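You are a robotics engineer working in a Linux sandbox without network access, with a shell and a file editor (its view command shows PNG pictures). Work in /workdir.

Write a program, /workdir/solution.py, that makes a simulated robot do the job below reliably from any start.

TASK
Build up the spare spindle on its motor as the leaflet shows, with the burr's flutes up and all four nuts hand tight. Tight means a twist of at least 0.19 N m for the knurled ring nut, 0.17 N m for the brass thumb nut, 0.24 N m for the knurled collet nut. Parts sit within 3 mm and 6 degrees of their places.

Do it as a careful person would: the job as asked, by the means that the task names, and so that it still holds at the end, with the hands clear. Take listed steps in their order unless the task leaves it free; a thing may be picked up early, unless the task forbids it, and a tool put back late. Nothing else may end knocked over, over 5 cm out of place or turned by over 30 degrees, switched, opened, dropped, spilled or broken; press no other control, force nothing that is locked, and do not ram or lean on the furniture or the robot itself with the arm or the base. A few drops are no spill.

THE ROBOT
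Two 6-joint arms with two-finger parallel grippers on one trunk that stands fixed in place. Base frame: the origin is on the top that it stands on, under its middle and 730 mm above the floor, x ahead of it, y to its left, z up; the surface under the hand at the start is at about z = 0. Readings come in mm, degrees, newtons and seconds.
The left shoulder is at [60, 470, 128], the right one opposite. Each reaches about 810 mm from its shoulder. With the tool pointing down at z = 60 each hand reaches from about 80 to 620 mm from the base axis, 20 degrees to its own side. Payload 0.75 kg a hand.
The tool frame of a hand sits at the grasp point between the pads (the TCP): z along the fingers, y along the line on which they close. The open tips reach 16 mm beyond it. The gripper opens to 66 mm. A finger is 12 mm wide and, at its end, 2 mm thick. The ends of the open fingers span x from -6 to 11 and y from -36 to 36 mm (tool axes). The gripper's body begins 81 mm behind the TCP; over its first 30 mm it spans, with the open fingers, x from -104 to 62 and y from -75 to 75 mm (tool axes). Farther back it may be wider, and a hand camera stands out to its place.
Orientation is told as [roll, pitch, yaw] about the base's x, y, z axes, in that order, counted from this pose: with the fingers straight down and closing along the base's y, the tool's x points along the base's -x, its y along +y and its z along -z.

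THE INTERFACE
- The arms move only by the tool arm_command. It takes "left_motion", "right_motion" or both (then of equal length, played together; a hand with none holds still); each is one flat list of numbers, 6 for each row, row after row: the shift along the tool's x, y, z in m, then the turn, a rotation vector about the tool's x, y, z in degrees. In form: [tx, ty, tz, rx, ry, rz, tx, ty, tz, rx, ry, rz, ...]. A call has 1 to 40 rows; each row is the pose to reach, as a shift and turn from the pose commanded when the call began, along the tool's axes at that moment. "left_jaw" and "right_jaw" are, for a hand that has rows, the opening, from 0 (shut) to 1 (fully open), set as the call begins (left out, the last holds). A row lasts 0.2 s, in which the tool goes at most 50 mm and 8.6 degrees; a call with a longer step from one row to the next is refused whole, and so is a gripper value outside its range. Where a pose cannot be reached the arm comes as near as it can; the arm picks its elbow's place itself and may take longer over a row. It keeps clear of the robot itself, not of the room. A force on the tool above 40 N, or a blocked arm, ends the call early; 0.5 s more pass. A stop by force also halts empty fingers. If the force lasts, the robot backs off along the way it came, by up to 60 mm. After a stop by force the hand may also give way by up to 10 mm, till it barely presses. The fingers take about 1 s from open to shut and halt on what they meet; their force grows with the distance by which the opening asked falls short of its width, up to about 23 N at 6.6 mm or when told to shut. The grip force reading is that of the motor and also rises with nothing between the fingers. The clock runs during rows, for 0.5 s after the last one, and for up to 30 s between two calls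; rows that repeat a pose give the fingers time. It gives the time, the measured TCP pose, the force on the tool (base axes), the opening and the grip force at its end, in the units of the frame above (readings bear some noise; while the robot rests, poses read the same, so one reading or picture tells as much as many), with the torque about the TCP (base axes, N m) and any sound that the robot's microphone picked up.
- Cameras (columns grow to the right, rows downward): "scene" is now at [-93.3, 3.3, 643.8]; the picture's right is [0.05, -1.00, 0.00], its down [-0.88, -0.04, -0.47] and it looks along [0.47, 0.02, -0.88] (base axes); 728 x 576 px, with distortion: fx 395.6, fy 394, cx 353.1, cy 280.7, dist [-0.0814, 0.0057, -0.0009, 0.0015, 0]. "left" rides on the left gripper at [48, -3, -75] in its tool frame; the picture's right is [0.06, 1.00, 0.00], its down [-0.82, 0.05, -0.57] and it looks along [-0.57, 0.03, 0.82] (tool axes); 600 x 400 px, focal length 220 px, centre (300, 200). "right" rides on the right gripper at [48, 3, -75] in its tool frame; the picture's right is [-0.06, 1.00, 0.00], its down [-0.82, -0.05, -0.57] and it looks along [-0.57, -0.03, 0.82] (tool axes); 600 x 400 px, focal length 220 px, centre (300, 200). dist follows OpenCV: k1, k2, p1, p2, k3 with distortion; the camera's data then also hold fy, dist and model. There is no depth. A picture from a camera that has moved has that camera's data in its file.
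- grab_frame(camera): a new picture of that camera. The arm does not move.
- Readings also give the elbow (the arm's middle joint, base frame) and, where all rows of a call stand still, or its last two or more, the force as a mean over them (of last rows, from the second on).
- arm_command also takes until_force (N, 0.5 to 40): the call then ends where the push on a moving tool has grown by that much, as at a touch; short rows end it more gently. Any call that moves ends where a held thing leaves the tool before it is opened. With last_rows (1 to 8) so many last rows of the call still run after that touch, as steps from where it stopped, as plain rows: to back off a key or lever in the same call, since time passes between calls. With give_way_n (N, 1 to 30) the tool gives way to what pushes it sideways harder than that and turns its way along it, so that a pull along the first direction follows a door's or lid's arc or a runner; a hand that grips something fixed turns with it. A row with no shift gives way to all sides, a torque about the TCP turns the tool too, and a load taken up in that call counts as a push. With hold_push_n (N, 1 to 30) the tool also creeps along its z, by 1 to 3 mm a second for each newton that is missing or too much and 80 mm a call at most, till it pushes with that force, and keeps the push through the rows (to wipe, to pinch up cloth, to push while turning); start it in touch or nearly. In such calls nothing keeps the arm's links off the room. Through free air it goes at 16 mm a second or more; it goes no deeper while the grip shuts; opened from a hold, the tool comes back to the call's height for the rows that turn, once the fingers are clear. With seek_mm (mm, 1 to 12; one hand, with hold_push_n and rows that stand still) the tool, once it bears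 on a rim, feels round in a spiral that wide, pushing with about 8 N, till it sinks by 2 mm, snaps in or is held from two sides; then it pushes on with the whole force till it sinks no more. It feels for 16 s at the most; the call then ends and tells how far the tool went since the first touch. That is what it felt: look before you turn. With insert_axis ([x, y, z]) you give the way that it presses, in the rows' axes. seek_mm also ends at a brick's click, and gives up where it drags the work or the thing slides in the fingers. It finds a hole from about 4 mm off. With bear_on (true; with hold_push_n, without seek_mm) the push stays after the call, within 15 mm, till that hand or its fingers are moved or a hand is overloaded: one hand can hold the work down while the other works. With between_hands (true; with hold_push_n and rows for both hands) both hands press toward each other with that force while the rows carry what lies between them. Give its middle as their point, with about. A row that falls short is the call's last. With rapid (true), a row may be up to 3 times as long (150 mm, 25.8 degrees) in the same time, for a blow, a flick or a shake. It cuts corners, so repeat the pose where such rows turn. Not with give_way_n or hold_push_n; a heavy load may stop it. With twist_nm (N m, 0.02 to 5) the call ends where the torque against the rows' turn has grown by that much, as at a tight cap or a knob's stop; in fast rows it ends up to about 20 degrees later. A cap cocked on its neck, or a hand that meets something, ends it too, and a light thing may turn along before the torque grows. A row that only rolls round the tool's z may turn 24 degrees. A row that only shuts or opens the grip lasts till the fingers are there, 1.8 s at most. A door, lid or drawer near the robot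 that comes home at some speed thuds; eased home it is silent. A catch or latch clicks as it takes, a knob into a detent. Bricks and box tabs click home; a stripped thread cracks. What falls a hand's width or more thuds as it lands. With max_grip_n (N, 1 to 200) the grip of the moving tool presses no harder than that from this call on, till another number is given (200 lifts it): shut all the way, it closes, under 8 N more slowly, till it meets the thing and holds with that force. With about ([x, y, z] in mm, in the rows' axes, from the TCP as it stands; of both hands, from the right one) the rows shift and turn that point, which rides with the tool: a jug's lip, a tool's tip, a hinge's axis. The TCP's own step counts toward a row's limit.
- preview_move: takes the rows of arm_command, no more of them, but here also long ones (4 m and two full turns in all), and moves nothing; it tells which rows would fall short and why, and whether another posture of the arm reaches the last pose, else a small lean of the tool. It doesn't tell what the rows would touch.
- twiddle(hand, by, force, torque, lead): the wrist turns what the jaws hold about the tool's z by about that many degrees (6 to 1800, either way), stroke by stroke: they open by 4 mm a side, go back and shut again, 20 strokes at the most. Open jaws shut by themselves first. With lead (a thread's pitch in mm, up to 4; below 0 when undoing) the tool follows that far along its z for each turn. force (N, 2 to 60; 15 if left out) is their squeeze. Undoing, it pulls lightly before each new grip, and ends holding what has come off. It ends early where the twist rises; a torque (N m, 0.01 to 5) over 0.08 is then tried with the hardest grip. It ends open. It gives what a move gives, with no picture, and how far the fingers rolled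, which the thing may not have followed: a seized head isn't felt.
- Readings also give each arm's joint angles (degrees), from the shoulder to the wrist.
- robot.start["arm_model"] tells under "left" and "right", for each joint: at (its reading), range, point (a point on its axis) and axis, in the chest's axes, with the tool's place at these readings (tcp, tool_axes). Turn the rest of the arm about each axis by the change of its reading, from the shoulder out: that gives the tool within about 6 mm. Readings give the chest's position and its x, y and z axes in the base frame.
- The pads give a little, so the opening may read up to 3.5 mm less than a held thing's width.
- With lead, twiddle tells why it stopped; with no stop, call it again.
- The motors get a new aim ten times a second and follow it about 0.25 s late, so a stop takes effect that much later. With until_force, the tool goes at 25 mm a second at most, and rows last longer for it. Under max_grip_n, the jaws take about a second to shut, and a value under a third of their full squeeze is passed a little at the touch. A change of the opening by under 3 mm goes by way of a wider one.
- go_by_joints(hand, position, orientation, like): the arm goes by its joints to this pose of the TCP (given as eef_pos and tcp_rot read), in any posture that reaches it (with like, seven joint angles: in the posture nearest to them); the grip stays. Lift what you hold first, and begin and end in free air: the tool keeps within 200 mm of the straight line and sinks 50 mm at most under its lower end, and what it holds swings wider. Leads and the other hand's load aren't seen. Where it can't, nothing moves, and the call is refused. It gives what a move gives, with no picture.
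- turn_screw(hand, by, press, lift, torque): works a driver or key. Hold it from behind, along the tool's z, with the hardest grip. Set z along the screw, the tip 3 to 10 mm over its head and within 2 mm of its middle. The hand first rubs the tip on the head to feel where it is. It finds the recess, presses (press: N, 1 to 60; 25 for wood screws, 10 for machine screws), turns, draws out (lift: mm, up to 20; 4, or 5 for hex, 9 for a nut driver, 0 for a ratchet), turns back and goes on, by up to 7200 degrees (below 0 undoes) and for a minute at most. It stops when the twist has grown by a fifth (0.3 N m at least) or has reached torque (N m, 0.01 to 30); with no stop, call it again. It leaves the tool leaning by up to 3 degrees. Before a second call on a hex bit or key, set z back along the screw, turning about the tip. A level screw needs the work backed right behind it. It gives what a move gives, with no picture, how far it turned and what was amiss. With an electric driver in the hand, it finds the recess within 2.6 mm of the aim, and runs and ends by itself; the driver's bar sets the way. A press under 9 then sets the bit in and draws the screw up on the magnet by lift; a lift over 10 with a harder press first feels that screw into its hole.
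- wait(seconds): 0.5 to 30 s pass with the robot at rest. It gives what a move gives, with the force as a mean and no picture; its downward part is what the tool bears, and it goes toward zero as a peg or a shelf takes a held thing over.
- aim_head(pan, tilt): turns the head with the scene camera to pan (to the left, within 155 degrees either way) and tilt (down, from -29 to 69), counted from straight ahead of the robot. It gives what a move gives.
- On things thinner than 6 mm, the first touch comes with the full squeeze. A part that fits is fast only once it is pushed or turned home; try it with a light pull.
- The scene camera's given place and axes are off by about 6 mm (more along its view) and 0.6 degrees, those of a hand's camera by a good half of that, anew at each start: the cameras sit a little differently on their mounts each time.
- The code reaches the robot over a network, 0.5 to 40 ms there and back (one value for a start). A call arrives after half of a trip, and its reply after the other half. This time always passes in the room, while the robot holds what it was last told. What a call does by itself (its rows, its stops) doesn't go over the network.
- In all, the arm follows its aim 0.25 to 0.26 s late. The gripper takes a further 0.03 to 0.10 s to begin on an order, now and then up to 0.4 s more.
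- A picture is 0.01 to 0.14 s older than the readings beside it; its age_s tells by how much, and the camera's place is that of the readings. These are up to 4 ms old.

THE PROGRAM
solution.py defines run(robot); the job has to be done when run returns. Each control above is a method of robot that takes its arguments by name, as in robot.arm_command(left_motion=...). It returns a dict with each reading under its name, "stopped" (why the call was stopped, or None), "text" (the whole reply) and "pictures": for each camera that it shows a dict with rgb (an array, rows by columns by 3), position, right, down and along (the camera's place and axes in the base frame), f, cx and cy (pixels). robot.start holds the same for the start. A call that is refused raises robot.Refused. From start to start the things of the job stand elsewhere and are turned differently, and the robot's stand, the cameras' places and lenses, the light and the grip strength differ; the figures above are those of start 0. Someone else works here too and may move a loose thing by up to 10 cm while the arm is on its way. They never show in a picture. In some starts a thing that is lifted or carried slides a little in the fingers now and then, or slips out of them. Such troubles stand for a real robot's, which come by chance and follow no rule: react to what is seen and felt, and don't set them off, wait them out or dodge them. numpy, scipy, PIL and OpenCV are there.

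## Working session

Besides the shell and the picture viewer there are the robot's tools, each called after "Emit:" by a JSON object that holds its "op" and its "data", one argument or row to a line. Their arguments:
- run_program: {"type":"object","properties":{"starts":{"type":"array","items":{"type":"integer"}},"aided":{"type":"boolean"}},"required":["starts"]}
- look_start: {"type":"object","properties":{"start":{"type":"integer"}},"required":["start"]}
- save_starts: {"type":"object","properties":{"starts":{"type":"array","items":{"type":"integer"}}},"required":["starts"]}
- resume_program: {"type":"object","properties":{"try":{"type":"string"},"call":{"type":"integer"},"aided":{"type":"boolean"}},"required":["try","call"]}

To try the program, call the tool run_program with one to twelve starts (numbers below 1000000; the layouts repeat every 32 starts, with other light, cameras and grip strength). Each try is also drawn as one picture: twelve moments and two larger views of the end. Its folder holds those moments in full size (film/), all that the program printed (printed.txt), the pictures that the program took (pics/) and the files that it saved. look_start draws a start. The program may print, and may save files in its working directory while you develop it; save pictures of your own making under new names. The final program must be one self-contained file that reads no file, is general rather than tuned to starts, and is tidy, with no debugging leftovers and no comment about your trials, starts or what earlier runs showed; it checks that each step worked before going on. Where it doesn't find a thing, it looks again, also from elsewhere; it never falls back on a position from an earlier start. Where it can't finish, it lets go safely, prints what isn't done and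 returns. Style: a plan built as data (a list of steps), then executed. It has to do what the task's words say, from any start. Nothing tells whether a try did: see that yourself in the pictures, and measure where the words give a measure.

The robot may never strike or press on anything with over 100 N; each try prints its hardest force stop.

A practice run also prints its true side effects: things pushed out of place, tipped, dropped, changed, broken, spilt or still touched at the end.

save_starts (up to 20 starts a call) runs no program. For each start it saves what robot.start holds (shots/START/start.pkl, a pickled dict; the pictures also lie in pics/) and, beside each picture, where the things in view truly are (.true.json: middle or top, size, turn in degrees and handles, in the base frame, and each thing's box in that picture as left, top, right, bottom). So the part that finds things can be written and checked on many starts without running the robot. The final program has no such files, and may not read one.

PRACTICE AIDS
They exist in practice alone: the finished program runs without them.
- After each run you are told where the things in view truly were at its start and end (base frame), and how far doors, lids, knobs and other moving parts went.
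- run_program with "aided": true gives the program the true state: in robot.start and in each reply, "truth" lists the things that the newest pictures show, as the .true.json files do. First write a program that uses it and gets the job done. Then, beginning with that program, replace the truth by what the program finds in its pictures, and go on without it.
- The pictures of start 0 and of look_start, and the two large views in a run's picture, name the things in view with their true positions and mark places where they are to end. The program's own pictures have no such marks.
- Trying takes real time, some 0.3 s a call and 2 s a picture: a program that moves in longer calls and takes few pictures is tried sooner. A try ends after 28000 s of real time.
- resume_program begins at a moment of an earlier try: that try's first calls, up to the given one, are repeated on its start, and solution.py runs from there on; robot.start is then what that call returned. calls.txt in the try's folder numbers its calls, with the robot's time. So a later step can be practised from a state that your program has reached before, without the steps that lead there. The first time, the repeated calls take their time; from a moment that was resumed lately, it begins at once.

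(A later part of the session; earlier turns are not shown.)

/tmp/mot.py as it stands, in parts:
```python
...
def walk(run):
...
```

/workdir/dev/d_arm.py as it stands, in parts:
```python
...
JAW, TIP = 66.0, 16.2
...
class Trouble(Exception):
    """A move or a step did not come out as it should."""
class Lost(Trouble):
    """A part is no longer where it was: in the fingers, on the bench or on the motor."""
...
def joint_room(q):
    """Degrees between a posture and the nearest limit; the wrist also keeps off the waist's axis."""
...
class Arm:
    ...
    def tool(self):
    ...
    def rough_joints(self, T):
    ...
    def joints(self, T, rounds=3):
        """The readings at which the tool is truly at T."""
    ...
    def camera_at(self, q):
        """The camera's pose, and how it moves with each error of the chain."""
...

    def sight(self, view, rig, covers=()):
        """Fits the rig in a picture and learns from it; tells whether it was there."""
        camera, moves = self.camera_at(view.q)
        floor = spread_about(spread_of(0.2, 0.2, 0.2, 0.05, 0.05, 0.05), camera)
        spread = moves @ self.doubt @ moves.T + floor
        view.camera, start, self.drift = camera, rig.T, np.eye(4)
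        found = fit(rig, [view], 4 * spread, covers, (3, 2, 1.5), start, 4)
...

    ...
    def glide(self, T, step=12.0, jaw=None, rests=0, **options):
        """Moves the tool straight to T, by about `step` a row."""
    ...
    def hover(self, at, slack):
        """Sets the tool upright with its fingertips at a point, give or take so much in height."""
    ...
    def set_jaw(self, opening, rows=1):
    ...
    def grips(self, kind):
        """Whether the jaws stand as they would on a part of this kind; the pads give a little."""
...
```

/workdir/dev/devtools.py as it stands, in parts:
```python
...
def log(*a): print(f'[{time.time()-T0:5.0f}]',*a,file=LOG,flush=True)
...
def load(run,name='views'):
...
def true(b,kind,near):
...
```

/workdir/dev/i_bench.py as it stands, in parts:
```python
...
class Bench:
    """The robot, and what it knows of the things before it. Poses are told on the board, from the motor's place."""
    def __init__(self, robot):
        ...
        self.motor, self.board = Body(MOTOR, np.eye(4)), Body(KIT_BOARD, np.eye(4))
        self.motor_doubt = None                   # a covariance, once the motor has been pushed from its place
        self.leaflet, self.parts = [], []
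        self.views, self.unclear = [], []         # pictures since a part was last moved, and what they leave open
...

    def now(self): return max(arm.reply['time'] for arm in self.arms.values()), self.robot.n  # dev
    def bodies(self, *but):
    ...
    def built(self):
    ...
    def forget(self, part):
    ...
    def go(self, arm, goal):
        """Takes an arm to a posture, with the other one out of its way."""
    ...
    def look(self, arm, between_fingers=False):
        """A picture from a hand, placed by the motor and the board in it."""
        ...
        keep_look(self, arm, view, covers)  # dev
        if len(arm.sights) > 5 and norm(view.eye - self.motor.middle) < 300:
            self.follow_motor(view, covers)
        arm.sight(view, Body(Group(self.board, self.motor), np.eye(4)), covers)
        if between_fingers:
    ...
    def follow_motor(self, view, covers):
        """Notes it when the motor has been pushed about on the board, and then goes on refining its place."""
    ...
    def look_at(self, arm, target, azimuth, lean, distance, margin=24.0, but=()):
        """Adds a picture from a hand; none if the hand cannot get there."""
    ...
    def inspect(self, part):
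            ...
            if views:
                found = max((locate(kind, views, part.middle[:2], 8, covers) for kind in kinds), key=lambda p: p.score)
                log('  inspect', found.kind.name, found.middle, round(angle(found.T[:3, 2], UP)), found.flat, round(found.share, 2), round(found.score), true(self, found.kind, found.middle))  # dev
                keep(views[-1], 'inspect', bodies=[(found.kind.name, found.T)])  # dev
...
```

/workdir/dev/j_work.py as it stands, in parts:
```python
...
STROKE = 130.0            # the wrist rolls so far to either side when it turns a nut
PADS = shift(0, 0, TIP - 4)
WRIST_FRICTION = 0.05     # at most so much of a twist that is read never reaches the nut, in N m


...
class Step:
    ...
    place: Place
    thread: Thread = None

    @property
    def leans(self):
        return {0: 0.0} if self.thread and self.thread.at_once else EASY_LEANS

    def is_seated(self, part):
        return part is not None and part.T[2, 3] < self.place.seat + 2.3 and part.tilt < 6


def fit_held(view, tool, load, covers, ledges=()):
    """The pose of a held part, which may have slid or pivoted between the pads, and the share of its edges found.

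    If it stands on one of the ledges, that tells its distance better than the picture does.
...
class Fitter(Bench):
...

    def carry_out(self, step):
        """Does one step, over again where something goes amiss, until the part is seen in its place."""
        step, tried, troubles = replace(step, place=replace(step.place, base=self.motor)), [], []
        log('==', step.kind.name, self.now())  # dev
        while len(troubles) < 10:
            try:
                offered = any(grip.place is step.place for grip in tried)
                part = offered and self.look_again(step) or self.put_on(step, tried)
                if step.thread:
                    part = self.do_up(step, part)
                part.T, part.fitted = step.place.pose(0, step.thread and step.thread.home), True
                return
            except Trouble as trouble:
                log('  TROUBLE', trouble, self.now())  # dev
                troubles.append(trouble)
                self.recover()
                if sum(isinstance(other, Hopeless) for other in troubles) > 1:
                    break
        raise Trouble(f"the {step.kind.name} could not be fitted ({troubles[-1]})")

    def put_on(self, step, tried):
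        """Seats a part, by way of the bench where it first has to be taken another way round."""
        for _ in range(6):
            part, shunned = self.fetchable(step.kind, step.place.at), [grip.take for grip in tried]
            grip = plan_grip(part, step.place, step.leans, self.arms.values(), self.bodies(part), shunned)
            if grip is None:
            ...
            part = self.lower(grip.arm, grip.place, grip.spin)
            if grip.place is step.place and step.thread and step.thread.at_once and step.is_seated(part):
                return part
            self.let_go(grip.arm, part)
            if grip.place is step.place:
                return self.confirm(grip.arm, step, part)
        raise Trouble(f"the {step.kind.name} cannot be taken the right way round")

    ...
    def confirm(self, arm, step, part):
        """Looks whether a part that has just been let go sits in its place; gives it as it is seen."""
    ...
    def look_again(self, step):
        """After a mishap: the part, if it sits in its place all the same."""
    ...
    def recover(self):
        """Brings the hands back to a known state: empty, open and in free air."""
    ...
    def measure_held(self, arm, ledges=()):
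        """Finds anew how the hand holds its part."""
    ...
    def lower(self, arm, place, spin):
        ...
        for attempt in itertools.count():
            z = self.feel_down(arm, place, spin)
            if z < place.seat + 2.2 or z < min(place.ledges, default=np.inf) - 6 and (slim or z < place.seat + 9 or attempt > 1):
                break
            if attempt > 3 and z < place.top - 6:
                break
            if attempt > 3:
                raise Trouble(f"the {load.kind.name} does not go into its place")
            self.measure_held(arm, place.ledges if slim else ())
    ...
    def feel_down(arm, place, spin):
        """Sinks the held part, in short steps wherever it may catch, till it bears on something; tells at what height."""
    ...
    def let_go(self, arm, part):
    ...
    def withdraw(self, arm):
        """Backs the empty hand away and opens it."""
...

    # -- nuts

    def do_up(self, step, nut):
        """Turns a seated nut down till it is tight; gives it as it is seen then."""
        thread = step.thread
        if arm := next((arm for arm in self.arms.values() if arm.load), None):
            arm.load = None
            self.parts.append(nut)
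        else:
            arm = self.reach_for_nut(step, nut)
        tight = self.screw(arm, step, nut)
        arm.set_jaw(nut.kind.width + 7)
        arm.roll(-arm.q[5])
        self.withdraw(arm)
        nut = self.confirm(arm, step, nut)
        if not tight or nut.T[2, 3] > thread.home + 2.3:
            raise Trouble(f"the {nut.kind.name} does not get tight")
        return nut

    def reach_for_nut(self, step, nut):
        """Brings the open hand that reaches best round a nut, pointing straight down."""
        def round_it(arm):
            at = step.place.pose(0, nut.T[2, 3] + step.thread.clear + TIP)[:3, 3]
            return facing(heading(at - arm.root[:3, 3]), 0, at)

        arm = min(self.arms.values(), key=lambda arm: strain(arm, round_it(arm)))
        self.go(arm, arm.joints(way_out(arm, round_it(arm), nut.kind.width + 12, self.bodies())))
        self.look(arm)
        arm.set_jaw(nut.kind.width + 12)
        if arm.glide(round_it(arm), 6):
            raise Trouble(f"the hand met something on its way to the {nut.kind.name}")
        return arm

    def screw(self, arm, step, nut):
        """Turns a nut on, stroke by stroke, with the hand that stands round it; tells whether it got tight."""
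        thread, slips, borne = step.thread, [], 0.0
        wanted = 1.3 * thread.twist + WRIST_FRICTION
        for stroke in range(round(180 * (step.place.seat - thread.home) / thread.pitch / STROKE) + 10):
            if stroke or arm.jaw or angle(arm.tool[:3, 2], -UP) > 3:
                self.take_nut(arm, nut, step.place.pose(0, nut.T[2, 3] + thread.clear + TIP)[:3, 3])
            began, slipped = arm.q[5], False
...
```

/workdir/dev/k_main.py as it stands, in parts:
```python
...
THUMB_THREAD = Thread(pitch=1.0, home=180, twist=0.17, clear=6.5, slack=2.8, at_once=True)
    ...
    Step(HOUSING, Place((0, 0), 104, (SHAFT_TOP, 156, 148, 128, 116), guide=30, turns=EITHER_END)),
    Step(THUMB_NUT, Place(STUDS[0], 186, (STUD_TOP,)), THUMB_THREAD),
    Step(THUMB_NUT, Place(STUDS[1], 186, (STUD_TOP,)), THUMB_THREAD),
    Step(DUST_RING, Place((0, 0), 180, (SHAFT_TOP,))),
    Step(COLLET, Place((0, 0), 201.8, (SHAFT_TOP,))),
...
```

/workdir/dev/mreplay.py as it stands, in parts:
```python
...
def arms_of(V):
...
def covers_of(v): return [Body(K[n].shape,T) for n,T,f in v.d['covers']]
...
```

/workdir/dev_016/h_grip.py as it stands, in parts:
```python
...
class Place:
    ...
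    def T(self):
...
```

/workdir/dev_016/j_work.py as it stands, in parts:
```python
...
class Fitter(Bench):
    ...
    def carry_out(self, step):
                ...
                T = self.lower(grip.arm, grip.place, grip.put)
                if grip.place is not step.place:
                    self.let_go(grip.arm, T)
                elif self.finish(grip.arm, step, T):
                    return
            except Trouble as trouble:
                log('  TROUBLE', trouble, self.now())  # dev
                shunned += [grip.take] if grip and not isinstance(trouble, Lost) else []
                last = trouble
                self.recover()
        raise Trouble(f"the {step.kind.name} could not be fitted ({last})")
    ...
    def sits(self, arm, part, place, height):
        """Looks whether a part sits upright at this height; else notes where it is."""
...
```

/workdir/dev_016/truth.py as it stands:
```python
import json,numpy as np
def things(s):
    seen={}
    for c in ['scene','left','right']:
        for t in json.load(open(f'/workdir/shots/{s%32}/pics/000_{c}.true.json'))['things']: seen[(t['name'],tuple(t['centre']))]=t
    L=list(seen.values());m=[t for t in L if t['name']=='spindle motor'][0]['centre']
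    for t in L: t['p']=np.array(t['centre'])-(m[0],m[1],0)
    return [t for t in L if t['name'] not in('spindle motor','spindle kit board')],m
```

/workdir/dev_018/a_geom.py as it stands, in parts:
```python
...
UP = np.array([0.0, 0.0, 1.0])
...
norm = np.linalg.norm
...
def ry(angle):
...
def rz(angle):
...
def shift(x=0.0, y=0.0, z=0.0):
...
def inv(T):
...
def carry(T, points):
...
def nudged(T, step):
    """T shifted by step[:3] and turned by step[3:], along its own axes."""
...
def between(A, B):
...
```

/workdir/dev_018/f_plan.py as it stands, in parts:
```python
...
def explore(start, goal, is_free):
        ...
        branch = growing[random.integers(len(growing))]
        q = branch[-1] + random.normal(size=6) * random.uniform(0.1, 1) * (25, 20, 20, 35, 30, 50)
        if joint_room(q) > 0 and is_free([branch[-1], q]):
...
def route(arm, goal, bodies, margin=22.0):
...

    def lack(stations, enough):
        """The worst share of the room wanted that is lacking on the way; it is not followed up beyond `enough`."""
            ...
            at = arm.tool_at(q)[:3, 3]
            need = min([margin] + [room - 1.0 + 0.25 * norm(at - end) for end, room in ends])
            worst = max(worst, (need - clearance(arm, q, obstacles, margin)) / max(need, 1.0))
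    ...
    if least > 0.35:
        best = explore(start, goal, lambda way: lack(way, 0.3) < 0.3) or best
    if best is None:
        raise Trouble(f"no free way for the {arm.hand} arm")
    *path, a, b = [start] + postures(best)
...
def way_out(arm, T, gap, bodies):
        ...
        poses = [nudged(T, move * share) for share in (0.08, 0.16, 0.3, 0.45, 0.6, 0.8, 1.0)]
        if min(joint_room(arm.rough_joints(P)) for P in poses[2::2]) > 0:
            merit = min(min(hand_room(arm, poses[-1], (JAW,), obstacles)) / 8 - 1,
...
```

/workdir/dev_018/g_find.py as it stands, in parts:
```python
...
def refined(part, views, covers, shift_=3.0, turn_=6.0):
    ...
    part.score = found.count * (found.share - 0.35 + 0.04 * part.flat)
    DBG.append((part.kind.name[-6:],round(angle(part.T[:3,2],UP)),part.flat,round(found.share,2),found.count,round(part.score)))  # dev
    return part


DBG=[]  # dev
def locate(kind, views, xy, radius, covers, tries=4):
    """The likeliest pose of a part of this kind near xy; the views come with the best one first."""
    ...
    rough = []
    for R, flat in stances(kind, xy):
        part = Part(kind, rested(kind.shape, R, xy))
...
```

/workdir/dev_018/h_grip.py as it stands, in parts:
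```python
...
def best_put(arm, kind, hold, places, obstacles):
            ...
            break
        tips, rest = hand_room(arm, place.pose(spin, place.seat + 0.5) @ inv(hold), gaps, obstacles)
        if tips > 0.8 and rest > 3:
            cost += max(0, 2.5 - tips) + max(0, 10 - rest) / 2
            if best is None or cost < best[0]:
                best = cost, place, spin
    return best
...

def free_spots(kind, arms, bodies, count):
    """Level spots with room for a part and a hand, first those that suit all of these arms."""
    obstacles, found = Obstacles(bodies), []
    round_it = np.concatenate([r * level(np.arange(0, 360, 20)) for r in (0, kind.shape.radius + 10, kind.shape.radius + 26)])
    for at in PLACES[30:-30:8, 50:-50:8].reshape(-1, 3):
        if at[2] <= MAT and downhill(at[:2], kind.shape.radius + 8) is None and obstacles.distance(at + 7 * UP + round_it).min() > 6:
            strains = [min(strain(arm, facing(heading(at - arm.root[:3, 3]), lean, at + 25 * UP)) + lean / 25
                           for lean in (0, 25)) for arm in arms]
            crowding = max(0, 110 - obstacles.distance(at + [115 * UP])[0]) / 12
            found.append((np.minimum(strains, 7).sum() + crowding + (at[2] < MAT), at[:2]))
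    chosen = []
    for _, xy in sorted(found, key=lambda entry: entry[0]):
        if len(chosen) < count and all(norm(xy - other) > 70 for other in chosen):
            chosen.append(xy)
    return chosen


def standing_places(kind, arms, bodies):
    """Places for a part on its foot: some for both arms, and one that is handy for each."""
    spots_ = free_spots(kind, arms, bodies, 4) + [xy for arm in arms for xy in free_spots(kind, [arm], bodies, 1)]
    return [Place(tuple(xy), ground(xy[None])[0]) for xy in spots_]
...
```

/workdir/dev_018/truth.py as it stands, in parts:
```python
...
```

```bash
cd /workdir/dev; python - <<'E'
from edit import *
# ---- planning
sub('f_plan.py','random.normal(size=6) * random.uniform(0.1, 1) * (25','random.normal(size=6) * 0.05 ** random.random() * (25')
sub('f_plan.py','def lack(stations, enough):','def lack(stations, enough, growth=0.25):')
sub('f_plan.py','room - 1.0 + 0.25 * norm(at - end)','room - 1.0 + growth * norm(at - end)')
sub('f_plan.py','''        best = explore(start, goal, lambda way: lack(way, 0.3) < 0.3) or best
''','''        best = explore(start, goal, lambda way: lack(way, 0.3) < 0.3) or best
    best = best or explore(start, goal, lambda way: lack(way, 0.4, 0.06) < 0.4)
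''')
sub('f_plan.py','''        if min(joint_room(arm.rough_joints(P)) for P in poses[2::2]) > 0:''','''        if min(joint_room(arm.joints(P, 2)) for P in poses[4::2]) > 0:''')
sub('h_grip.py','''        tips, rest = hand_room(arm, place.pose(spin, place.seat + 0.5) @ inv(hold), gaps, obstacles)
        if tips > 0.8 and rest > 3:
            cost += max(0, 2.5 - tips) + max(0, 10 - rest) / 2
            if best is None or cost < best[0]:
''','''        tool = place.pose(spin, place.seat + 0.5) @ inv(hold)
        tips, rest = hand_room(arm, tool, gaps, obstacles)
        if tips > 0.8 and rest > 3:
            cost += max(0, 2.5 - tips) + max(0, 10 - rest) / 2
            if best is None or cost < best[0]:
                cost += max(0, 3 - hand_room(arm, tool @ shift(z=-40), gaps[1:], obstacles)[1])
            if best is None or cost < best[0]:
''')
redef('h_grip.py','free_spots','''
def free_spots(kind, arms, bodies, count):
    """Level spots with room for a part and a hand, first those that suit all of these arms."""
    obstacles, found, size = Obstacles(bodies), [], kind.shape.radius
    round_it = np.concatenate([r * level(np.arange(0, 360, 20)) for r in (0, size / 2, size + 10, size + 26)])
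    spots_ = PLACES[30:-30:8, 50:-50:8].reshape(-1, 3)
    for part in (body for body in bodies if isinstance(body, Part)):
        spots_ = spots_[norm((spots_ - part.middle)[:, :2], axis=1) > size + part.shape.radius + 12]
    for at in spots_:
        if at[2] <= MAT and downhill(at[:2], size + 8) is None and obstacles.distance(at + 7 * UP + round_it).min() > 6:
            strains = [min(strain(arm, facing(heading(at - arm.root[:3, 3]), lean, at + 25 * UP)) + lean / 25
                           for lean in (0, 25)) for arm in arms]
            crowding = max(0, 110 - obstacles.distance(at + [115 * UP])[0]) / 12
            found.append((np.minimum(strains, 7).sum() + crowding + (at[2] < MAT), at[:2]))
    chosen = []
    for _, xy in sorted(found, key=lambda entry: entry[0]):
        if len(chosen) < count and all(norm(xy - other) > 70 for other in chosen):
            chosen.append(xy)
    return chosen
''')
# ---- finding
redef('g_find.py','stances','''
def stances(kind, xy, askew):
    """The ways a part may rest here, each as (rotation, whether it rests flat); askew, it leans on some other thing."""
    slope = downhill(xy, kind.shape.radius + 5)
    ends = (0,) if kind.either_way or kind in (SHIELD, BURR) else (0, 180)
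    spins = [rz(a) for a in ((0,) if kind.round else range(0, 180, 12))]
    found = [(ry(end) @ spin, True) for end in ends for spin in spins]
    if kind is not SHIELD:
        found += [(tipped(a, kind.lying) @ rz(a + roll), True) for a in range(0, 180 if kind.either_way else 360, 15)
                  for roll in ((0,) if kind.round else (-15, 0, 15))]
    if askew or slope is not None:
        tilts = {SHIELD: (12,) if askew else (8,), HOUSING: (15,)}.get(kind, (15, 30, 48, 68))
        ways = (0,) if not kind.round else (0, -30, 30, 180, 150, 210) if kind.width < 20 else (0, -30, 30)
        found += [(tipped(azimuth, tilt) @ ry(end) @ spin, False) for tilt in tilts for end in ends for spin in spins
                  for azimuth in (range(0, 360, 36) if askew else np.add(ways, slope))]
    return found
''')
sub('g_find.py','def locate(kind, views, xy, radius, covers, tries=4):','def locate(kind, views, xy, radius, covers, askew=False, tries=4):')
sub('g_find.py','for R, flat in stances(kind, xy):','for R, flat in stances(kind, xy, askew):')
sub('g_find.py','''    DBG.append((part.kind.name[-6:],round(angle(part.T[:3,2],UP)),part.flat,round(found.share,2),found.count,round(part.score)))  # dev
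''','')
sub('g_find.py','DBG=[]  # dev\n','')
sub('i_bench.py','''                found = max((locate(kind, views, part.middle[:2], 8, covers) for kind in kinds), key=lambda p: p.score)
''','''                askew = len(views) > 1 and found.share < SURE
                found = max((locate(kind, views, part.middle[:2], 8, covers, askew) for kind in kinds), key=lambda p: p.score)
''')
# ---- the motor's place
sub('d_arm.py','''    def sight(self, view, rig, covers=()):
        """Fits the rig in a picture and learns from it; tells whether it was there."""
        camera, moves = self.camera_at(view.q)
        floor = spread_about(spread_of(0.2, 0.2, 0.2, 0.05, 0.05, 0.05), camera)
        spread = moves @ self.doubt @ moves.T + floor
''','''    def expected(self, view):
        """The camera's pose for a picture, by the joints; how far that may be off in all, and how far by chance."""
        camera, moves = self.camera_at(view.q)
        floor = spread_about(spread_of(0.2, 0.2, 0.2, 0.05, 0.05, 0.05), camera)
        return camera, moves @ self.doubt @ moves.T + floor, floor

    def sight(self, view, rig, covers=()):
        """Fits the rig in a picture and learns from it; tells whether it was there."""
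        camera, spread, floor = self.expected(view)
''')
sub('i_bench.py','''        self.motor_doubt = None                   # a covariance, once the motor has been pushed from its place
''','''        self.motor_pushed = False                 # since it was last seen from both sides
''')
sub('i_bench.py','''        if len(arm.sights) > 5 and norm(view.eye - self.motor.middle) < 300:
            self.follow_motor(view, covers)
''','''        view.motor = None if arm.load else self.motor_in(arm, view, covers)
        if view.motor is not None and norm(between(self.motor.T, view.motor)) > 2.0:
            self.motor_pushed = True
            self.move_motor(view.motor)
''')
redef('i_bench.py','follow_motor','''
    def motor_in(self, arm, view, covers):
        """Where on the board a picture shows the motor, which the work may have pushed; None if it doesn't tell."""
        if len(arm.sights) < 6 or len(self.built()) < 2 or norm(view.eye - self.motor.middle) > 300:
            return None
        spread = 4 * arm.expected(view)[1]
        board = fit(self.board, [view], spread, covers + [self.motor], (3, 2, 1.5), spacing=4)
        if board.share < 0.75 or board.count < 90:
            return None
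        motor, pushed = Body(MOTOR, board.T @ self.motor.T), spread_of(5, 5, 0.01, 0.01, 0.01, 3)
        spread = np.linalg.inv(np.linalg.inv(spread) + board.sharpness)
        steps = np.array([(x, y, 0, 0, 0, a) for x in range(-12, 13) for y in range(-12, 13) for a in range(-8, 9)])
        afar = nudged(motor.T, steps[edge_scores(motor, [view], steps, covers, 6)[0].argmax()])
        near, far = (fit(motor, [view], spread + pushed, covers, (3, 2, 1.5, 1.5), start, 4) for start in (motor.T, afar))
        found = far if far.share > near.share + 0.1 else near
        if found.count < 135 or found.share < 0.48:
            return None
        spread = spread + np.linalg.inv(0.3 * found.sharpness + np.linalg.inv(100 * (spread + pushed)))
        x, y, *_, yaw = pushed @ np.linalg.solve(pushed + spread, between(motor.T, found.T))
        return self.motor.T @ pose(rz(yaw), (x, y, 0))

    def move_motor(self, T):
        move = T @ inv(self.motor.T)
        for body in self.built():
            body.T = move @ body.T
        log('  MOTOR', between(np.eye(4), self.motor.T)[[0, 1, 5]], true(self, Kind('spindle motor', *[0] * 5), np.zeros(3)))  # dev

    def settle_motor(self):
        """Finds the place of a motor that has been pushed, from both sides."""
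        views = []
        for arm, swerve in itertools.product(self.arms.values(), (-30, 30)) if self.motor_pushed else ():
            views += self.look_at(arm, self.motor.T[:3, 3] + 70 * UP, heading(-arm.root[:3, 3]) + swerve, 25, 210)
        if steps := [between(self.motor.T, view.motor) for view in views if view.motor is not None]:
            self.move_motor(nudged(self.motor.T, np.mean(steps, 0)))
        self.motor_pushed = False
''')
# ---- nuts
s=open('j_work.py').read()
s=s[:s.index('    # -- nuts')]+'''    # -- nuts

    def do_up(self, step, nut):
        """Turns a seated nut down till it is tight, or snug; gives it as it then sits."""
        if arm := next((arm for arm in self.arms.values() if arm.load), None):
            arm.load = None
            self.parts.append(nut)
        else:
            arm = self.reach_for_nut(step, nut)
        done = self.screw(arm, step, nut)
        counted_home = nut.T[2, 3] < step.thread.home + 1.8
        if done and step.snug:
            self.stroke(arm, step, nut, -STROKE)
        arm.set_jaw(nut.kind.width + 7)
        arm.roll(-arm.q[5])
        self.withdraw(arm)
        if counted_home:
            self.look(arm)
        else:
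            nut = self.confirm(arm, step, nut)
        log('      ', true(self, nut.kind, nut.middle), self.now())  # dev
        if not done or nut.T[2, 3] > step.thread.home + 2.5:
            raise Trouble(f"the {nut.kind.name} does not get tight")
        return nut

    def reach_for_nut(self, step, nut):
        """Brings the open hand that reaches best round a nut, pointing straight down."""
        def round_it(arm):
            at = step.place.pose(0, nut.T[2, 3] + step.thread.clear + TIP)[:3, 3]
            return facing(heading(at - arm.root[:3, 3]), 0, at)

        arm = min(self.arms.values(), key=lambda arm: strain(arm, round_it(arm)))
        self.go(arm, arm.joints(way_out(arm, round_it(arm), nut.kind.width + 12, self.bodies())))
        self.look(arm)
        arm.set_jaw(nut.kind.width + 12)
        if arm.glide(round_it(arm), 6):
            raise Trouble(f"the hand met something on its way to the {nut.kind.name}")
        return arm

    def screw(self, arm, step, nut):
        """Runs a nut down with the hand that stands round it, and tightens it; tells whether it bore the twist."""
        thread, eased = step.thread, 0
        if arm.jaw == 0 and angle(arm.tool[:3, 2], -UP) < 3:
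            nut.T = step.place.pose()
            self.turn_nut(arm, step, nut, STROKE - arm.q[5], twist_nm=DRAG)
        for _ in range(round(180 * (step.place.seat - thread.home) / thread.pitch / STROKE) + 8):
            if self.stroke(arm, step, nut, 2 * STROKE, twist_nm=DRAG) is None:
                continue
            if not self.bears(arm, step, nut, 1.5 * DRAG if step.snug else thread.twist + SPARE_TWIST, 8):
                continue
            if nut.T[2, 3] > thread.home + 3 and eased < 1:
                eased += 1
                self.stroke(arm, step, nut, -2 * STROKE)
                continue
            if step.snug:
                return True
            self.bears(arm, step, nut, thread.twist + MORE_TWIST, 3, 20)
            if self.bears(arm, step, nut, thread.twist + SPARE_TWIST, 4):
                return True
        return False

    def bears(self, arm, step, nut, twist, strokes, degrees=32):
        """Turns a nut on slowly, in short strokes, till it bears this twist almost at once; tells whether it did."""
        for k in range(strokes):
            bound_after = self.stroke(arm, step, nut, degrees, pace=4, twist_nm=twist)
            if bound_after is None and arm.twist < 0.7 * DRAG:
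                break
            if bound_after is not None and bound_after < 12 + 3 * k:
                return True
        return False

    def stroke(self, arm, step, nut, degrees, **options):
        """Grips a nut anew, with the tool on its axis and the wrist rolled back as far as needed, and turns it."""
        arm.set_jaw(nut.kind.width + 7)
        back = np.clip(arm.q[5], max(-STROKE, -STROKE - degrees), min(STROKE, STROKE - degrees)) - arm.q[5]
        if abs(back) > 2:
            arm.roll(back)
        arm.hover(step.place.pose(0, nut.T[2, 3] + step.thread.clear)[:3, 3], step.thread.slack)
        arm.set_jaw(0)
        if not arm.grips(nut.kind):
            self.forget(nut)
            raise Lost(f"the {nut.kind.name} is not between the fingers")
        return self.turn_nut(arm, step, nut, degrees, **options)

    @staticmethod
    def turn_nut(arm, step, nut, degrees, **options):
        """Turns the nut in the jaws, on or off; tells after how many degrees it bound, if it did."""
        began, thread = arm.q[5], step.thread
        stopped = arm.roll(degrees, **options)
        turned = arm.q[5] - began
        nut.T = step.place.pose(0, np.clip(nut.T[2, 3] - thread.pitch * turned / 360, thread.home, step.place.seat))
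        log('  W', options.get('twist_nm', 0), 'STOP' if stopped else 'ran', round(turned), round(nut.T[2, 3], 1), (carry(arm.tool, (0, 0, TIP)) - nut.T[:3, 3]).round(1), arm.gap, arm.twist)  # dev
        return turned if stopped else None
'''
open('j_work.py','w').write(s)
sub('j_work.py','''WRIST_FRICTION = 0.05     # at most so much of a twist that is read never reaches the nut, in N m
''','''DRAG = 0.1                # a nut that takes more twist than this, in N m, has met something
SPARE_TWIST = 0.015       # a nut has to bear so much more than counts as tight
MORE_TWIST = 0.07         # and it is given so much more, if the pads hold
''')
sub('j_work.py','''    thread: Thread = None

''','''    thread: Thread = None
    snug: bool = False        # the nut is only run down and eased again, so that it doesn't tilt what it holds

''')
redef('j_work.py','carry_out','''
    def carry_out(self, step):
        """Does one step, over again where something goes amiss, until the part is known to be in its place."""
        step, tried, troubles = replace(step, place=replace(step.place, base=self.motor)), [], []
        log('==', step.kind.name, self.now())  # dev
        begun = next((part for part in self.built()[1:] if part.kind is step.kind and step.is_seated(part)), None)
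        if begun:
            begun.fitted = False
        while len(troubles) < 10:
            try:
                self.settle_motor()
                offered = begun or any(grip.place is step.place for grip in tried)
                part = offered and (self.look_again(step) if troubles else begun) or self.put_on(step, tried)
                if step.thread:
                    part = self.do_up(step, part)
                part.T, part.fitted = step.place.pose(0, step.thread and step.thread.home), True
                return
            except Trouble as trouble:
                log('  TROUBLE', trouble, self.now())  # dev
                troubles.append(trouble)
                self.recover()
                if sum(isinstance(other, Hopeless) for other in troubles) > 1:
                    break
        raise Trouble(f"the {step.kind.name} could not be fitted ({troubles[-1]})")
''')
redef('j_work.py','is_seated','''
    def is_seated(self, part):
        if part is None or part.tilt > 6:
            return False
        x, y, z = carry(inv(self.place.pose()), part.T[:3, 3])
        return math.hypot(x, y) < 4 and (self.thread.home - self.place.seat if self.thread else 0) - 6 < z < 2.3
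''')
sub('j_work.py','''            z = self.feel_down(arm, place, spin)
''','''            z = self.feel_down(arm, place, spin)
            if z < place.seat - 3 and place.ledges:
                self.measure_held(arm)
                x, y, z = (arm.tool @ load.T - place.pose(spin, 0))[:3, 3]
                if z < place.seat - 3.5 or math.hypot(x, y) > 3.5:
                    raise Trouble(f"the {load.kind.name} has missed its place")
''')
sub('k_main.py','''    Step(THUMB_NUT, Place(STUDS[0], 186, (STUD_TOP,)), THUMB_THREAD),
    Step(THUMB_NUT, Place(STUDS[1], 186, (STUD_TOP,)), THUMB_THREAD),
''','''    Step(THUMB_NUT, Place(STUDS[0], 186, (STUD_TOP,)), THUMB_THREAD, snug=True),
    Step(THUMB_NUT, Place(STUDS[1], 186, (STUD_TOP,)), THUMB_THREAD),
    Step(THUMB_NUT, Place(STUDS[0], 186, (STUD_TOP,)), THUMB_THREAD),
''')
E
grep -n "PADS" *.py | cut -c1-120 | head; grep -n "radius" b_shape.py
```

```text
j_work.py:6:PADS = shift(0, 0, TIP - 4)
j_work.py:45:    body, into = Body(load.shape, tool @ load.T), inv(load.T) @ PADS
j_work.py:48:        held = Body(load.shape, tool @ PADS @ pose(ry(pivot)) @ inv(into))
j_work.py:55:        x, _, z, _, pivot, _ = np.abs(between(PADS, inv(tool) @ start @ into))
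j_work.py:59:    log('   fits', *[(between(PADS, inv(tool) @ f.T @ into).round(1).tolist(), round(f.share, 2)) for _, f,
10:def round_about(core, radius, step):
12:    count = max(2, round(np.pi * radius / 2 / step))
33:    holes: tuple = ()        # (x, y, radius), open at the top
35:    lines: tuple = ()        # (z, radius) of painted rings
59:            rings = [(*self.at, radius) for height, radius in self.lines if height == z and facing]
60:            for x, y, radius in list(holes) + rings:
61:                p, out = Solid(0, 1, radius, at=(x, y)).outline(radius, z + self.bevel * (way < 0), step * 0.7)
116:            for x, y, radius in holes:
117:                keep &= norm(xy - (x, y), axis=1) > radius
130:        self.middle, self.radius = (self.low + self.high) / 2, norm(self.high - self.low) / 2
164:        near = norm(to_middle - along[:, None] * rays, axis=1) < self.shape.radius
```

```bash
cd /workdir/dev; python - <<'E'
from edit import *
sub('i_bench.py',' or len(self.built()) < 2 or ',' or ')
sub('j_work.py','''            if grip.place is step.place and step.thread and step.thread.at_once and step.is_seated(part):
                return part
            self.let_go(grip.arm, part)
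            if grip.place is step.place:
                return self.confirm(grip.arm, step, part)
''','''            if grip.place is not step.place:
                self.let_go(grip.arm, part)
                continue
            if not (step.thread and step.thread.at_once and step.is_seated(part)):
                self.let_go(grip.arm, part)
                part = self.confirm(grip.arm, step, part)
            part.T = step.place.pose()
            return part
''')
sub('j_work.py','''            nut.T = step.place.pose()
            self.turn_nut''','''            self.turn_nut''')
E
cat > /tmp/m2.py <<'E'
import sys;sys.path.insert(0,'/workdir/dev')
from mreplay import *
import builtins
builtins.log=lambda*a:None;builtins.true=lambda*a:''
for run in sys.argv[1:]:
    V=load(run,'looks');A=arms_of(V);b=Bench.__new__(Bench);b.board,b.motor=Body(KIT_BOARD,np.eye(4)),Body(MOTOR,np.eye(4));b.parts=[];out=[];out2=[];rg=np.random.default_rng(1);t0=time.time()
    for v in V:
        a=A[v.d['hand']];covers=covers_of(v);v.camera=a.camera_at(v.q)[0]
        if not v.d['load']:
            T=b.motor_in(a,v,covers)
            if T is not None:
                out.append(round(float(norm(between(np.eye(4),T))),1))
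                off=rg.uniform(-1,1,3)*(8,8,5);b.motor.T=pose(rz(off[2]),(*off[:2],0));T=b.motor_in(a,v,covers);b.motor.T=np.eye(4)
                out2.append(None if T is None else round(float(norm(between(np.eye(4),T))),1))
        a.sight(v,Body(RIG,np.eye(4)),covers);v.__dict__.pop('grain',None)
    print(run,out,'\n   ',out2,round(time.time()-t0))
E
export OPENBLAS_NUM_THREADS=1; cd ..; (timeout 500 python /tmp/m2.py 019_start27 019_start3 019_start10 > /tmp/a.txt &  timeout 500 python /tmp/m2.py 019_start18 019_start19 019_start64 > /tmp/b.txt; wait); cat /tmp/a.txt /tmp/b.txt
```

```text
019_start27 [0.9, 0.3, 1.6, 0.9, 0.3, 0.5, 0.7, 0.7, 0.5, 0.3] 
    [0.9, 0.5, 1.4, 1.0, 0.4, 1.8, 0.6, 0.6, 0.4, 2.1] 10
019_start3 [0.2, 0.9, 1.8, 0.8, 0.2, 0.9, 1.1, 1.1, 1.3, 0.5] 
    [0.3, 1.1, 3.8, 2.2, 1.5, 1.0, 1.3, 0.7, 2.2, 2.2] 10
019_start10 [0.6, 0.4, 0.2, 0.3, 0.9, 0.2] 
    [0.7, 1.5, None, 0.2, 1.3, 0.2] 9
019_start18 [0.3, 0.7, 0.7, 0.8, 1.0, 0.8, 1.1, 0.9, 1.0] 
    [0.2, 0.7, 0.9, 1.4, 1.1, 0.9, 1.0, 1.3, 1.1] 8
019_start19 [0.3, 0.9, 0.6, 0.7, 0.6, 0.3, 0.4, 0.5] 
    [0.4, 1.0, 0.6, 0.7, 1.7, 0.3, 0.5, 0.5] 9
019_start64 [0.2, 0.3, 0.3, 0.5, 0.6, 0.6, 0.4, 0.7, 0.7] 
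    [1.0, 0.3, 1.1, 0.5, 1.5, 1.8, 0.4, 0.7, 1.5] 9
```

```bash
cd /workdir; for s in 27 0 2 4 9 14 29 20; do echo "-- $s"; /tmp/L 018 $s | grep "TROUBLE\|^==\|peck" | awk '/^==/{printf " | %s",$(NF-2); next} /peck/{printf " p"; next} {$1="";$2="";$NF="";$(NF-1)="";printf " [%s]",$0}' | cut -c1-700; echo; done; /tmp/L 018 27 | head -40 | cut -c1-170 | grep -v "fits\|found"
```

```text
-- 27
 | dowel [  right arm cannot reach there  ] | dowel [  steel dowel does not sit right  ] | shield | bearing | spacer | bearing | nut | housing | nut | nut | ring | collet | burr | nut

-- 0
 | dowel | dowel | shield | bearing | spacer | bearing | nut [  left arm fell short of its way  ] | housing [  nose housing is not where it was  ] | nut [  brass thumb nut does not get tight  ] [  brass thumb nut does not get tight  ] | nut | ring | collet | burr | nut

-- 2
 | dowel | dowel | shield p | bearing | spacer | bearing | nut | housing | nut | nut [  brass thumb nut does not get tight  ] | ring | collet | burr | nut

-- 4
 | dowel | dowel | shield | bearing | spacer | bearing | nut [  left arm fell short of its way  ] | housing | nut | nut [  brass thumb nut is not between the fingers  ] | ring | collet | burr | nut

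-- 9
 | dowel | dowel | shield | bearing | spacer | bearing | nut [  left arm fell short of its way  ] | housing | nut | nut p p [  brass thumb nut does not get tight  ] | ring | collet | burr | nut

-- 14
 | dowel [  steel dowel is not between the fingers  ] | dowel | shield | bearing | spacer | bearing | nut | housing | nut | nut | ring | collet | burr | nut

-- 29
 | dowel | dowel | shield | bearing | spacer | bearing | nut | housing p | nut [  brass thumb nut is not where it was  ] | nut [  brass thumb nut slipped from the fingers  ] | ring | collet p p | burr | nut

-- 20
 | dowel | dowel | shield [  end shield is not where it was  ] [  end shield is nowhere to be seen  ] [  end shield is nowhere to be seen  ]

== steel dowel (49.6, 27)
 inspect steel dowel [ -29.02 -136.2 26.91] 0 True 0.97 35 TRUE [ -29. -136. 27.] tilt 0 yaw 17.0
 grip steel dowel right 4.3 lean 30 [14. -0. 30.98] to [28 28] 1 [ 62. 7. 126. 41. 38. -90.] [ 64. 52. 34. 28. 101. -103.]
 close 0.83 [-0.03 0.27 0.03 -0. 0.07 -0.03] 0.98 TRUE [ -29. -136. 27.] tilt 0 yaw 17.0
 at [-0.21 -0.54 -0.4 0.21 -0.12 -0.11] [0.5, 0.4, 2.2]
 shut 6.7 [-0.29 -0.17 0.19 0.11 -0.33 -0.28]
 held foot [ 29.2 28.68 116.1 ] mid [ 29.19 28.8 131. ] 0.5 TRUE [ 29. 29. 131.] tilt 0 yaw 67.0
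 down -0.0 [1.05 0.84] 107.2 [7.0, 12.8, 1.2] 0.7
 down 2.3 [0.55 0.81] 104.9 [5.5, 12.4, 0.9] 0.7
 down 2.0 [0.06 0.86] 102.9 [7.4, 13.9, 1.5] 0.6
 down 2.1 [-0.69 0.11] 100.9 [6.9, 13.9, 0.8] 0.6
 down 3.2 [-0.43 0.27] 97.7 [6.9, 13.4, 1.3] 0.6
 down 0.7 [ 0.58 -0.35] 96.9 [1.2, 1.3, -1.8] 0.8
 down -0.1 [ 0.68 -0.4 ] 97.0 [5.8, 8.4, 0.5] 0.9
 down 3.9 [ 0.56 -0.91] 93.2 [7.0, 14.3, 0.9] 0.7
 down 0.1 [ 0.41 -0.9 ] 93.0 [2.6, 5.7, -0.8] 1.0
 down 2.4 [ 0.03 -0.25] 90.7 [6.8, 12.2, 2.0] 1.1
 down 2.7 [ 0.1 -0.28] 88.0 [0.4, 2.2, -2.5] 1.3
 down 1.8 [ 0.18 -0. ] 86.2 [6.1, 13.3, 1.7] 1.4
 down 2.0 [0.26 0.09] 84.2 [3.4, 6.4, -0.9] 1.5
 down 1.3 [ 0.34 -0.09] 82.9 [6.7, 12.5, 1.2] 1.7
 down 0.5 [ 0.48 -0.12] 82.4 [3.7, 6.9, 1.5] 2.1
 down 0.2 [0.47 0.06] 82.2 [6.2, 10.5, 6.3] 2.2
 TROUBLE the right arm cannot reach there (126.3, 55)
 sits 0.78 0.78 [28.04 28.07 81.81] 0.3
 TRUE [28. 28. 97.] tilt 0 yaw 68.0 (136.3, 58)
== steel dowel (136.3, 58)
 inspect steel dowel [ 67.85 -335.93 26.94] 0 True 0.94 31 TRUE [ 68. -336. 27.] tilt 0 yaw -14.0
 grip steel dowel right 4.5 lean 20 [10.21 0. 32.75] to [-28 -28] 1 [ 25. -9. 141. 26. 47. -99.] [ 85. 19. 89. -20. 61. 62.]
 close 0.83 [ 0.17 0.06 0.01 -0.03 0.09 -0. ] 0.91 TRUE [ 68. -336. 27.] tilt 0 yaw -14.0
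 at [-0.52 -0.06 -1.54 0.09 -0.04 -0.22] [-1.3, 0.7, -3.1]
 shut 6.9 [-1.62 -1.92 -2.42 0.42 -0.24 -0.12]
 held foot [-26.52 -26.74 114.07] mid [-26.89 -26.89 128.96] 1.5 TRUE [-27. -27. 130.] tilt 1 yaw -90.0
 down 2.2 [ 1.35 -1.54] 102.3 [0.2, -1.7, 1.1] 0.3
 down 0.8 [1.02 1. ] 101.5 [0.4, 1.4, 1.4] 0.3
 down 1.7 [0.55 0.7 ] 99.8 [0.5, -0.2, 2.0] 0.2
 down 2.8 [ 0.27 -0.39] 97.0 [0.0, 1.3, 1.8] 0.1
```

```bash
cd /workdir; export OPENBLAS_NUM_THREADS=1; (timeout 550 python dev/plantest.py 28 20 11 > /tmp/a.txt 2>&1 &  timeout 550 python dev/plantest.py 23 16 4 > /tmp/b.txt 2>&1; wait); cat /tmp/a.txt /tmp/b.txt | sed 's/  */ /g' | cut -c1-190
```

```text
28 ball bearing [-213. 308.] 0 NONE
28 nose housing [-206. 170.] 90 | l c9.0 lean 50 world 40
28 brass thumb nut [ 156. -201.] 0 | r c5.6 lean 10 world 10 to [-183. -132.] 0 | l c0.0 lean -0 world 0
 missing brass thumb nut
28 spring collet [159. -95.] 84 | r c17.1 lean 60 world 24 to [ -87. -204.] 0 SLOWROUTE 4 | l c1.9 lean 30 world 30
layout 28 -290.0 100
20 steel dowel [ 13. -113.] 0 | l c4.1 lean 30 world 30 SLOWROUTE 5
20 end shield [-82. 386.] 6 | l c11.4 lean 30 world 34
20 nose housing [-198. 83.] 90 | l c16.8 lean 70 world 25 to [-15. 180.] 0 | l c0.5 lean 20 world 20
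20 brass thumb nut [134. -46.] 0 | r c5.3 lean 10 world 10 to [-183. -132.] 0 | l c0.0 lean -0 world 0
20 brass thumb nut [ 159. -268.] 90 | r c28.1 lean -90 world 0 to [ -84. -149.] 90 | r c19.8 lean 50 world 42 to [-183. 60.] 0 | r c0.3 lean -0 world 0
 missing brass thumb nut
layout 20 -290.0 145
11 nose housing [-110. 336.] 20 | l c10.5 lean -40 world 24 to [-15. 180.] 0 | l c0.5 lean 20 world 20
 missing brass thumb nut
layout 11 -290.0 36
23 steel dowel [ 161. -113.] 90 | r c16.2 lean -100 world 10 to [-231. -237.] 90 | r c8.8 lean 70 world 20
23 end shield [-144. 206.] 8 | l c9.6 lean 30 world 25
23 nose housing [212. -20.] 90 | l c24.2 lean 110 world 20 to [-231. 170.] 90 | l c15.2 lean 70 world 25
23 brass thumb nut [ -96. -218.] 0 | r c5.3 lean 10 world 10 to [-183. -132.] 0 | l c0.0 lean -0 world 0
 missing brass thumb nut
layout 23 -290.0 147
16 steel dowel [ 162. -262.] 0 | r c9.7 lean 40 world 40
16 brass thumb nut [95. 43.] 0 | l c6.4 lean -10 world 10 to [-183. 60.] 0 | r c0.3 lean -0 world 0
 missing brass thumb nut
16 knurled collet nut [ 171. -299.] 90 | r c19.6 lean -90 world 0 to [ -33. -170.] 90 | r c11.1 lean 50 world 42
layout 16 -290.0 67
4 nose housing [188. 367.] 90 | l c8.8 lean 50 world 40
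4 brass thumb nut [ 36. -196.] 0 | r c5.3 lean 10 world 10 to [-183. -132.] 0 | l c0.0 lean -0 world 0
 missing brass thumb nut
layout 4 -290.0 36
```

```bash
cd /workdir; python dev/build.py dev; python -m py_compile solution.py; rm -rf dev_020; cp -r dev dev_020; python - <<'E'
import ast,builtins
src=open('/workdir/solution.py').read();t=ast.parse(src)
defs=set(dir(builtins))
for n in ast.walk(t):
    if isinstance(n,(ast.FunctionDef,ast.ClassDef)):defs.add(n.name)
    elif isinstance(n,ast.Name) and isinstance(n.ctx,ast.Store):defs.add(n.id)
    elif isinstance(n,ast.arg):defs.add(n.arg)
    elif isinstance(n,ast.alias):defs.add((n.asname or n.name).split('.')[0])
    elif isinstance(n,ast.ExceptHandler) and n.name:defs.add(n.name)
print({n.id for n in ast.walk(t) if isinstance(n,ast.Name) and n.id not in defs})
attrs={n.attr for n in ast.walk(t) if isinstance(n,ast.Attribute) and isinstance(n.value,ast.Name) and n.value.id in('self','arm')}
stored={n.attr for n in ast.walk(t) if isinstance(n,ast.Attribute) and isinstance(n.ctx,ast.Store)}
print(attrs-defs-stored)
E
```

```text
set()
{'__dict__'}
```

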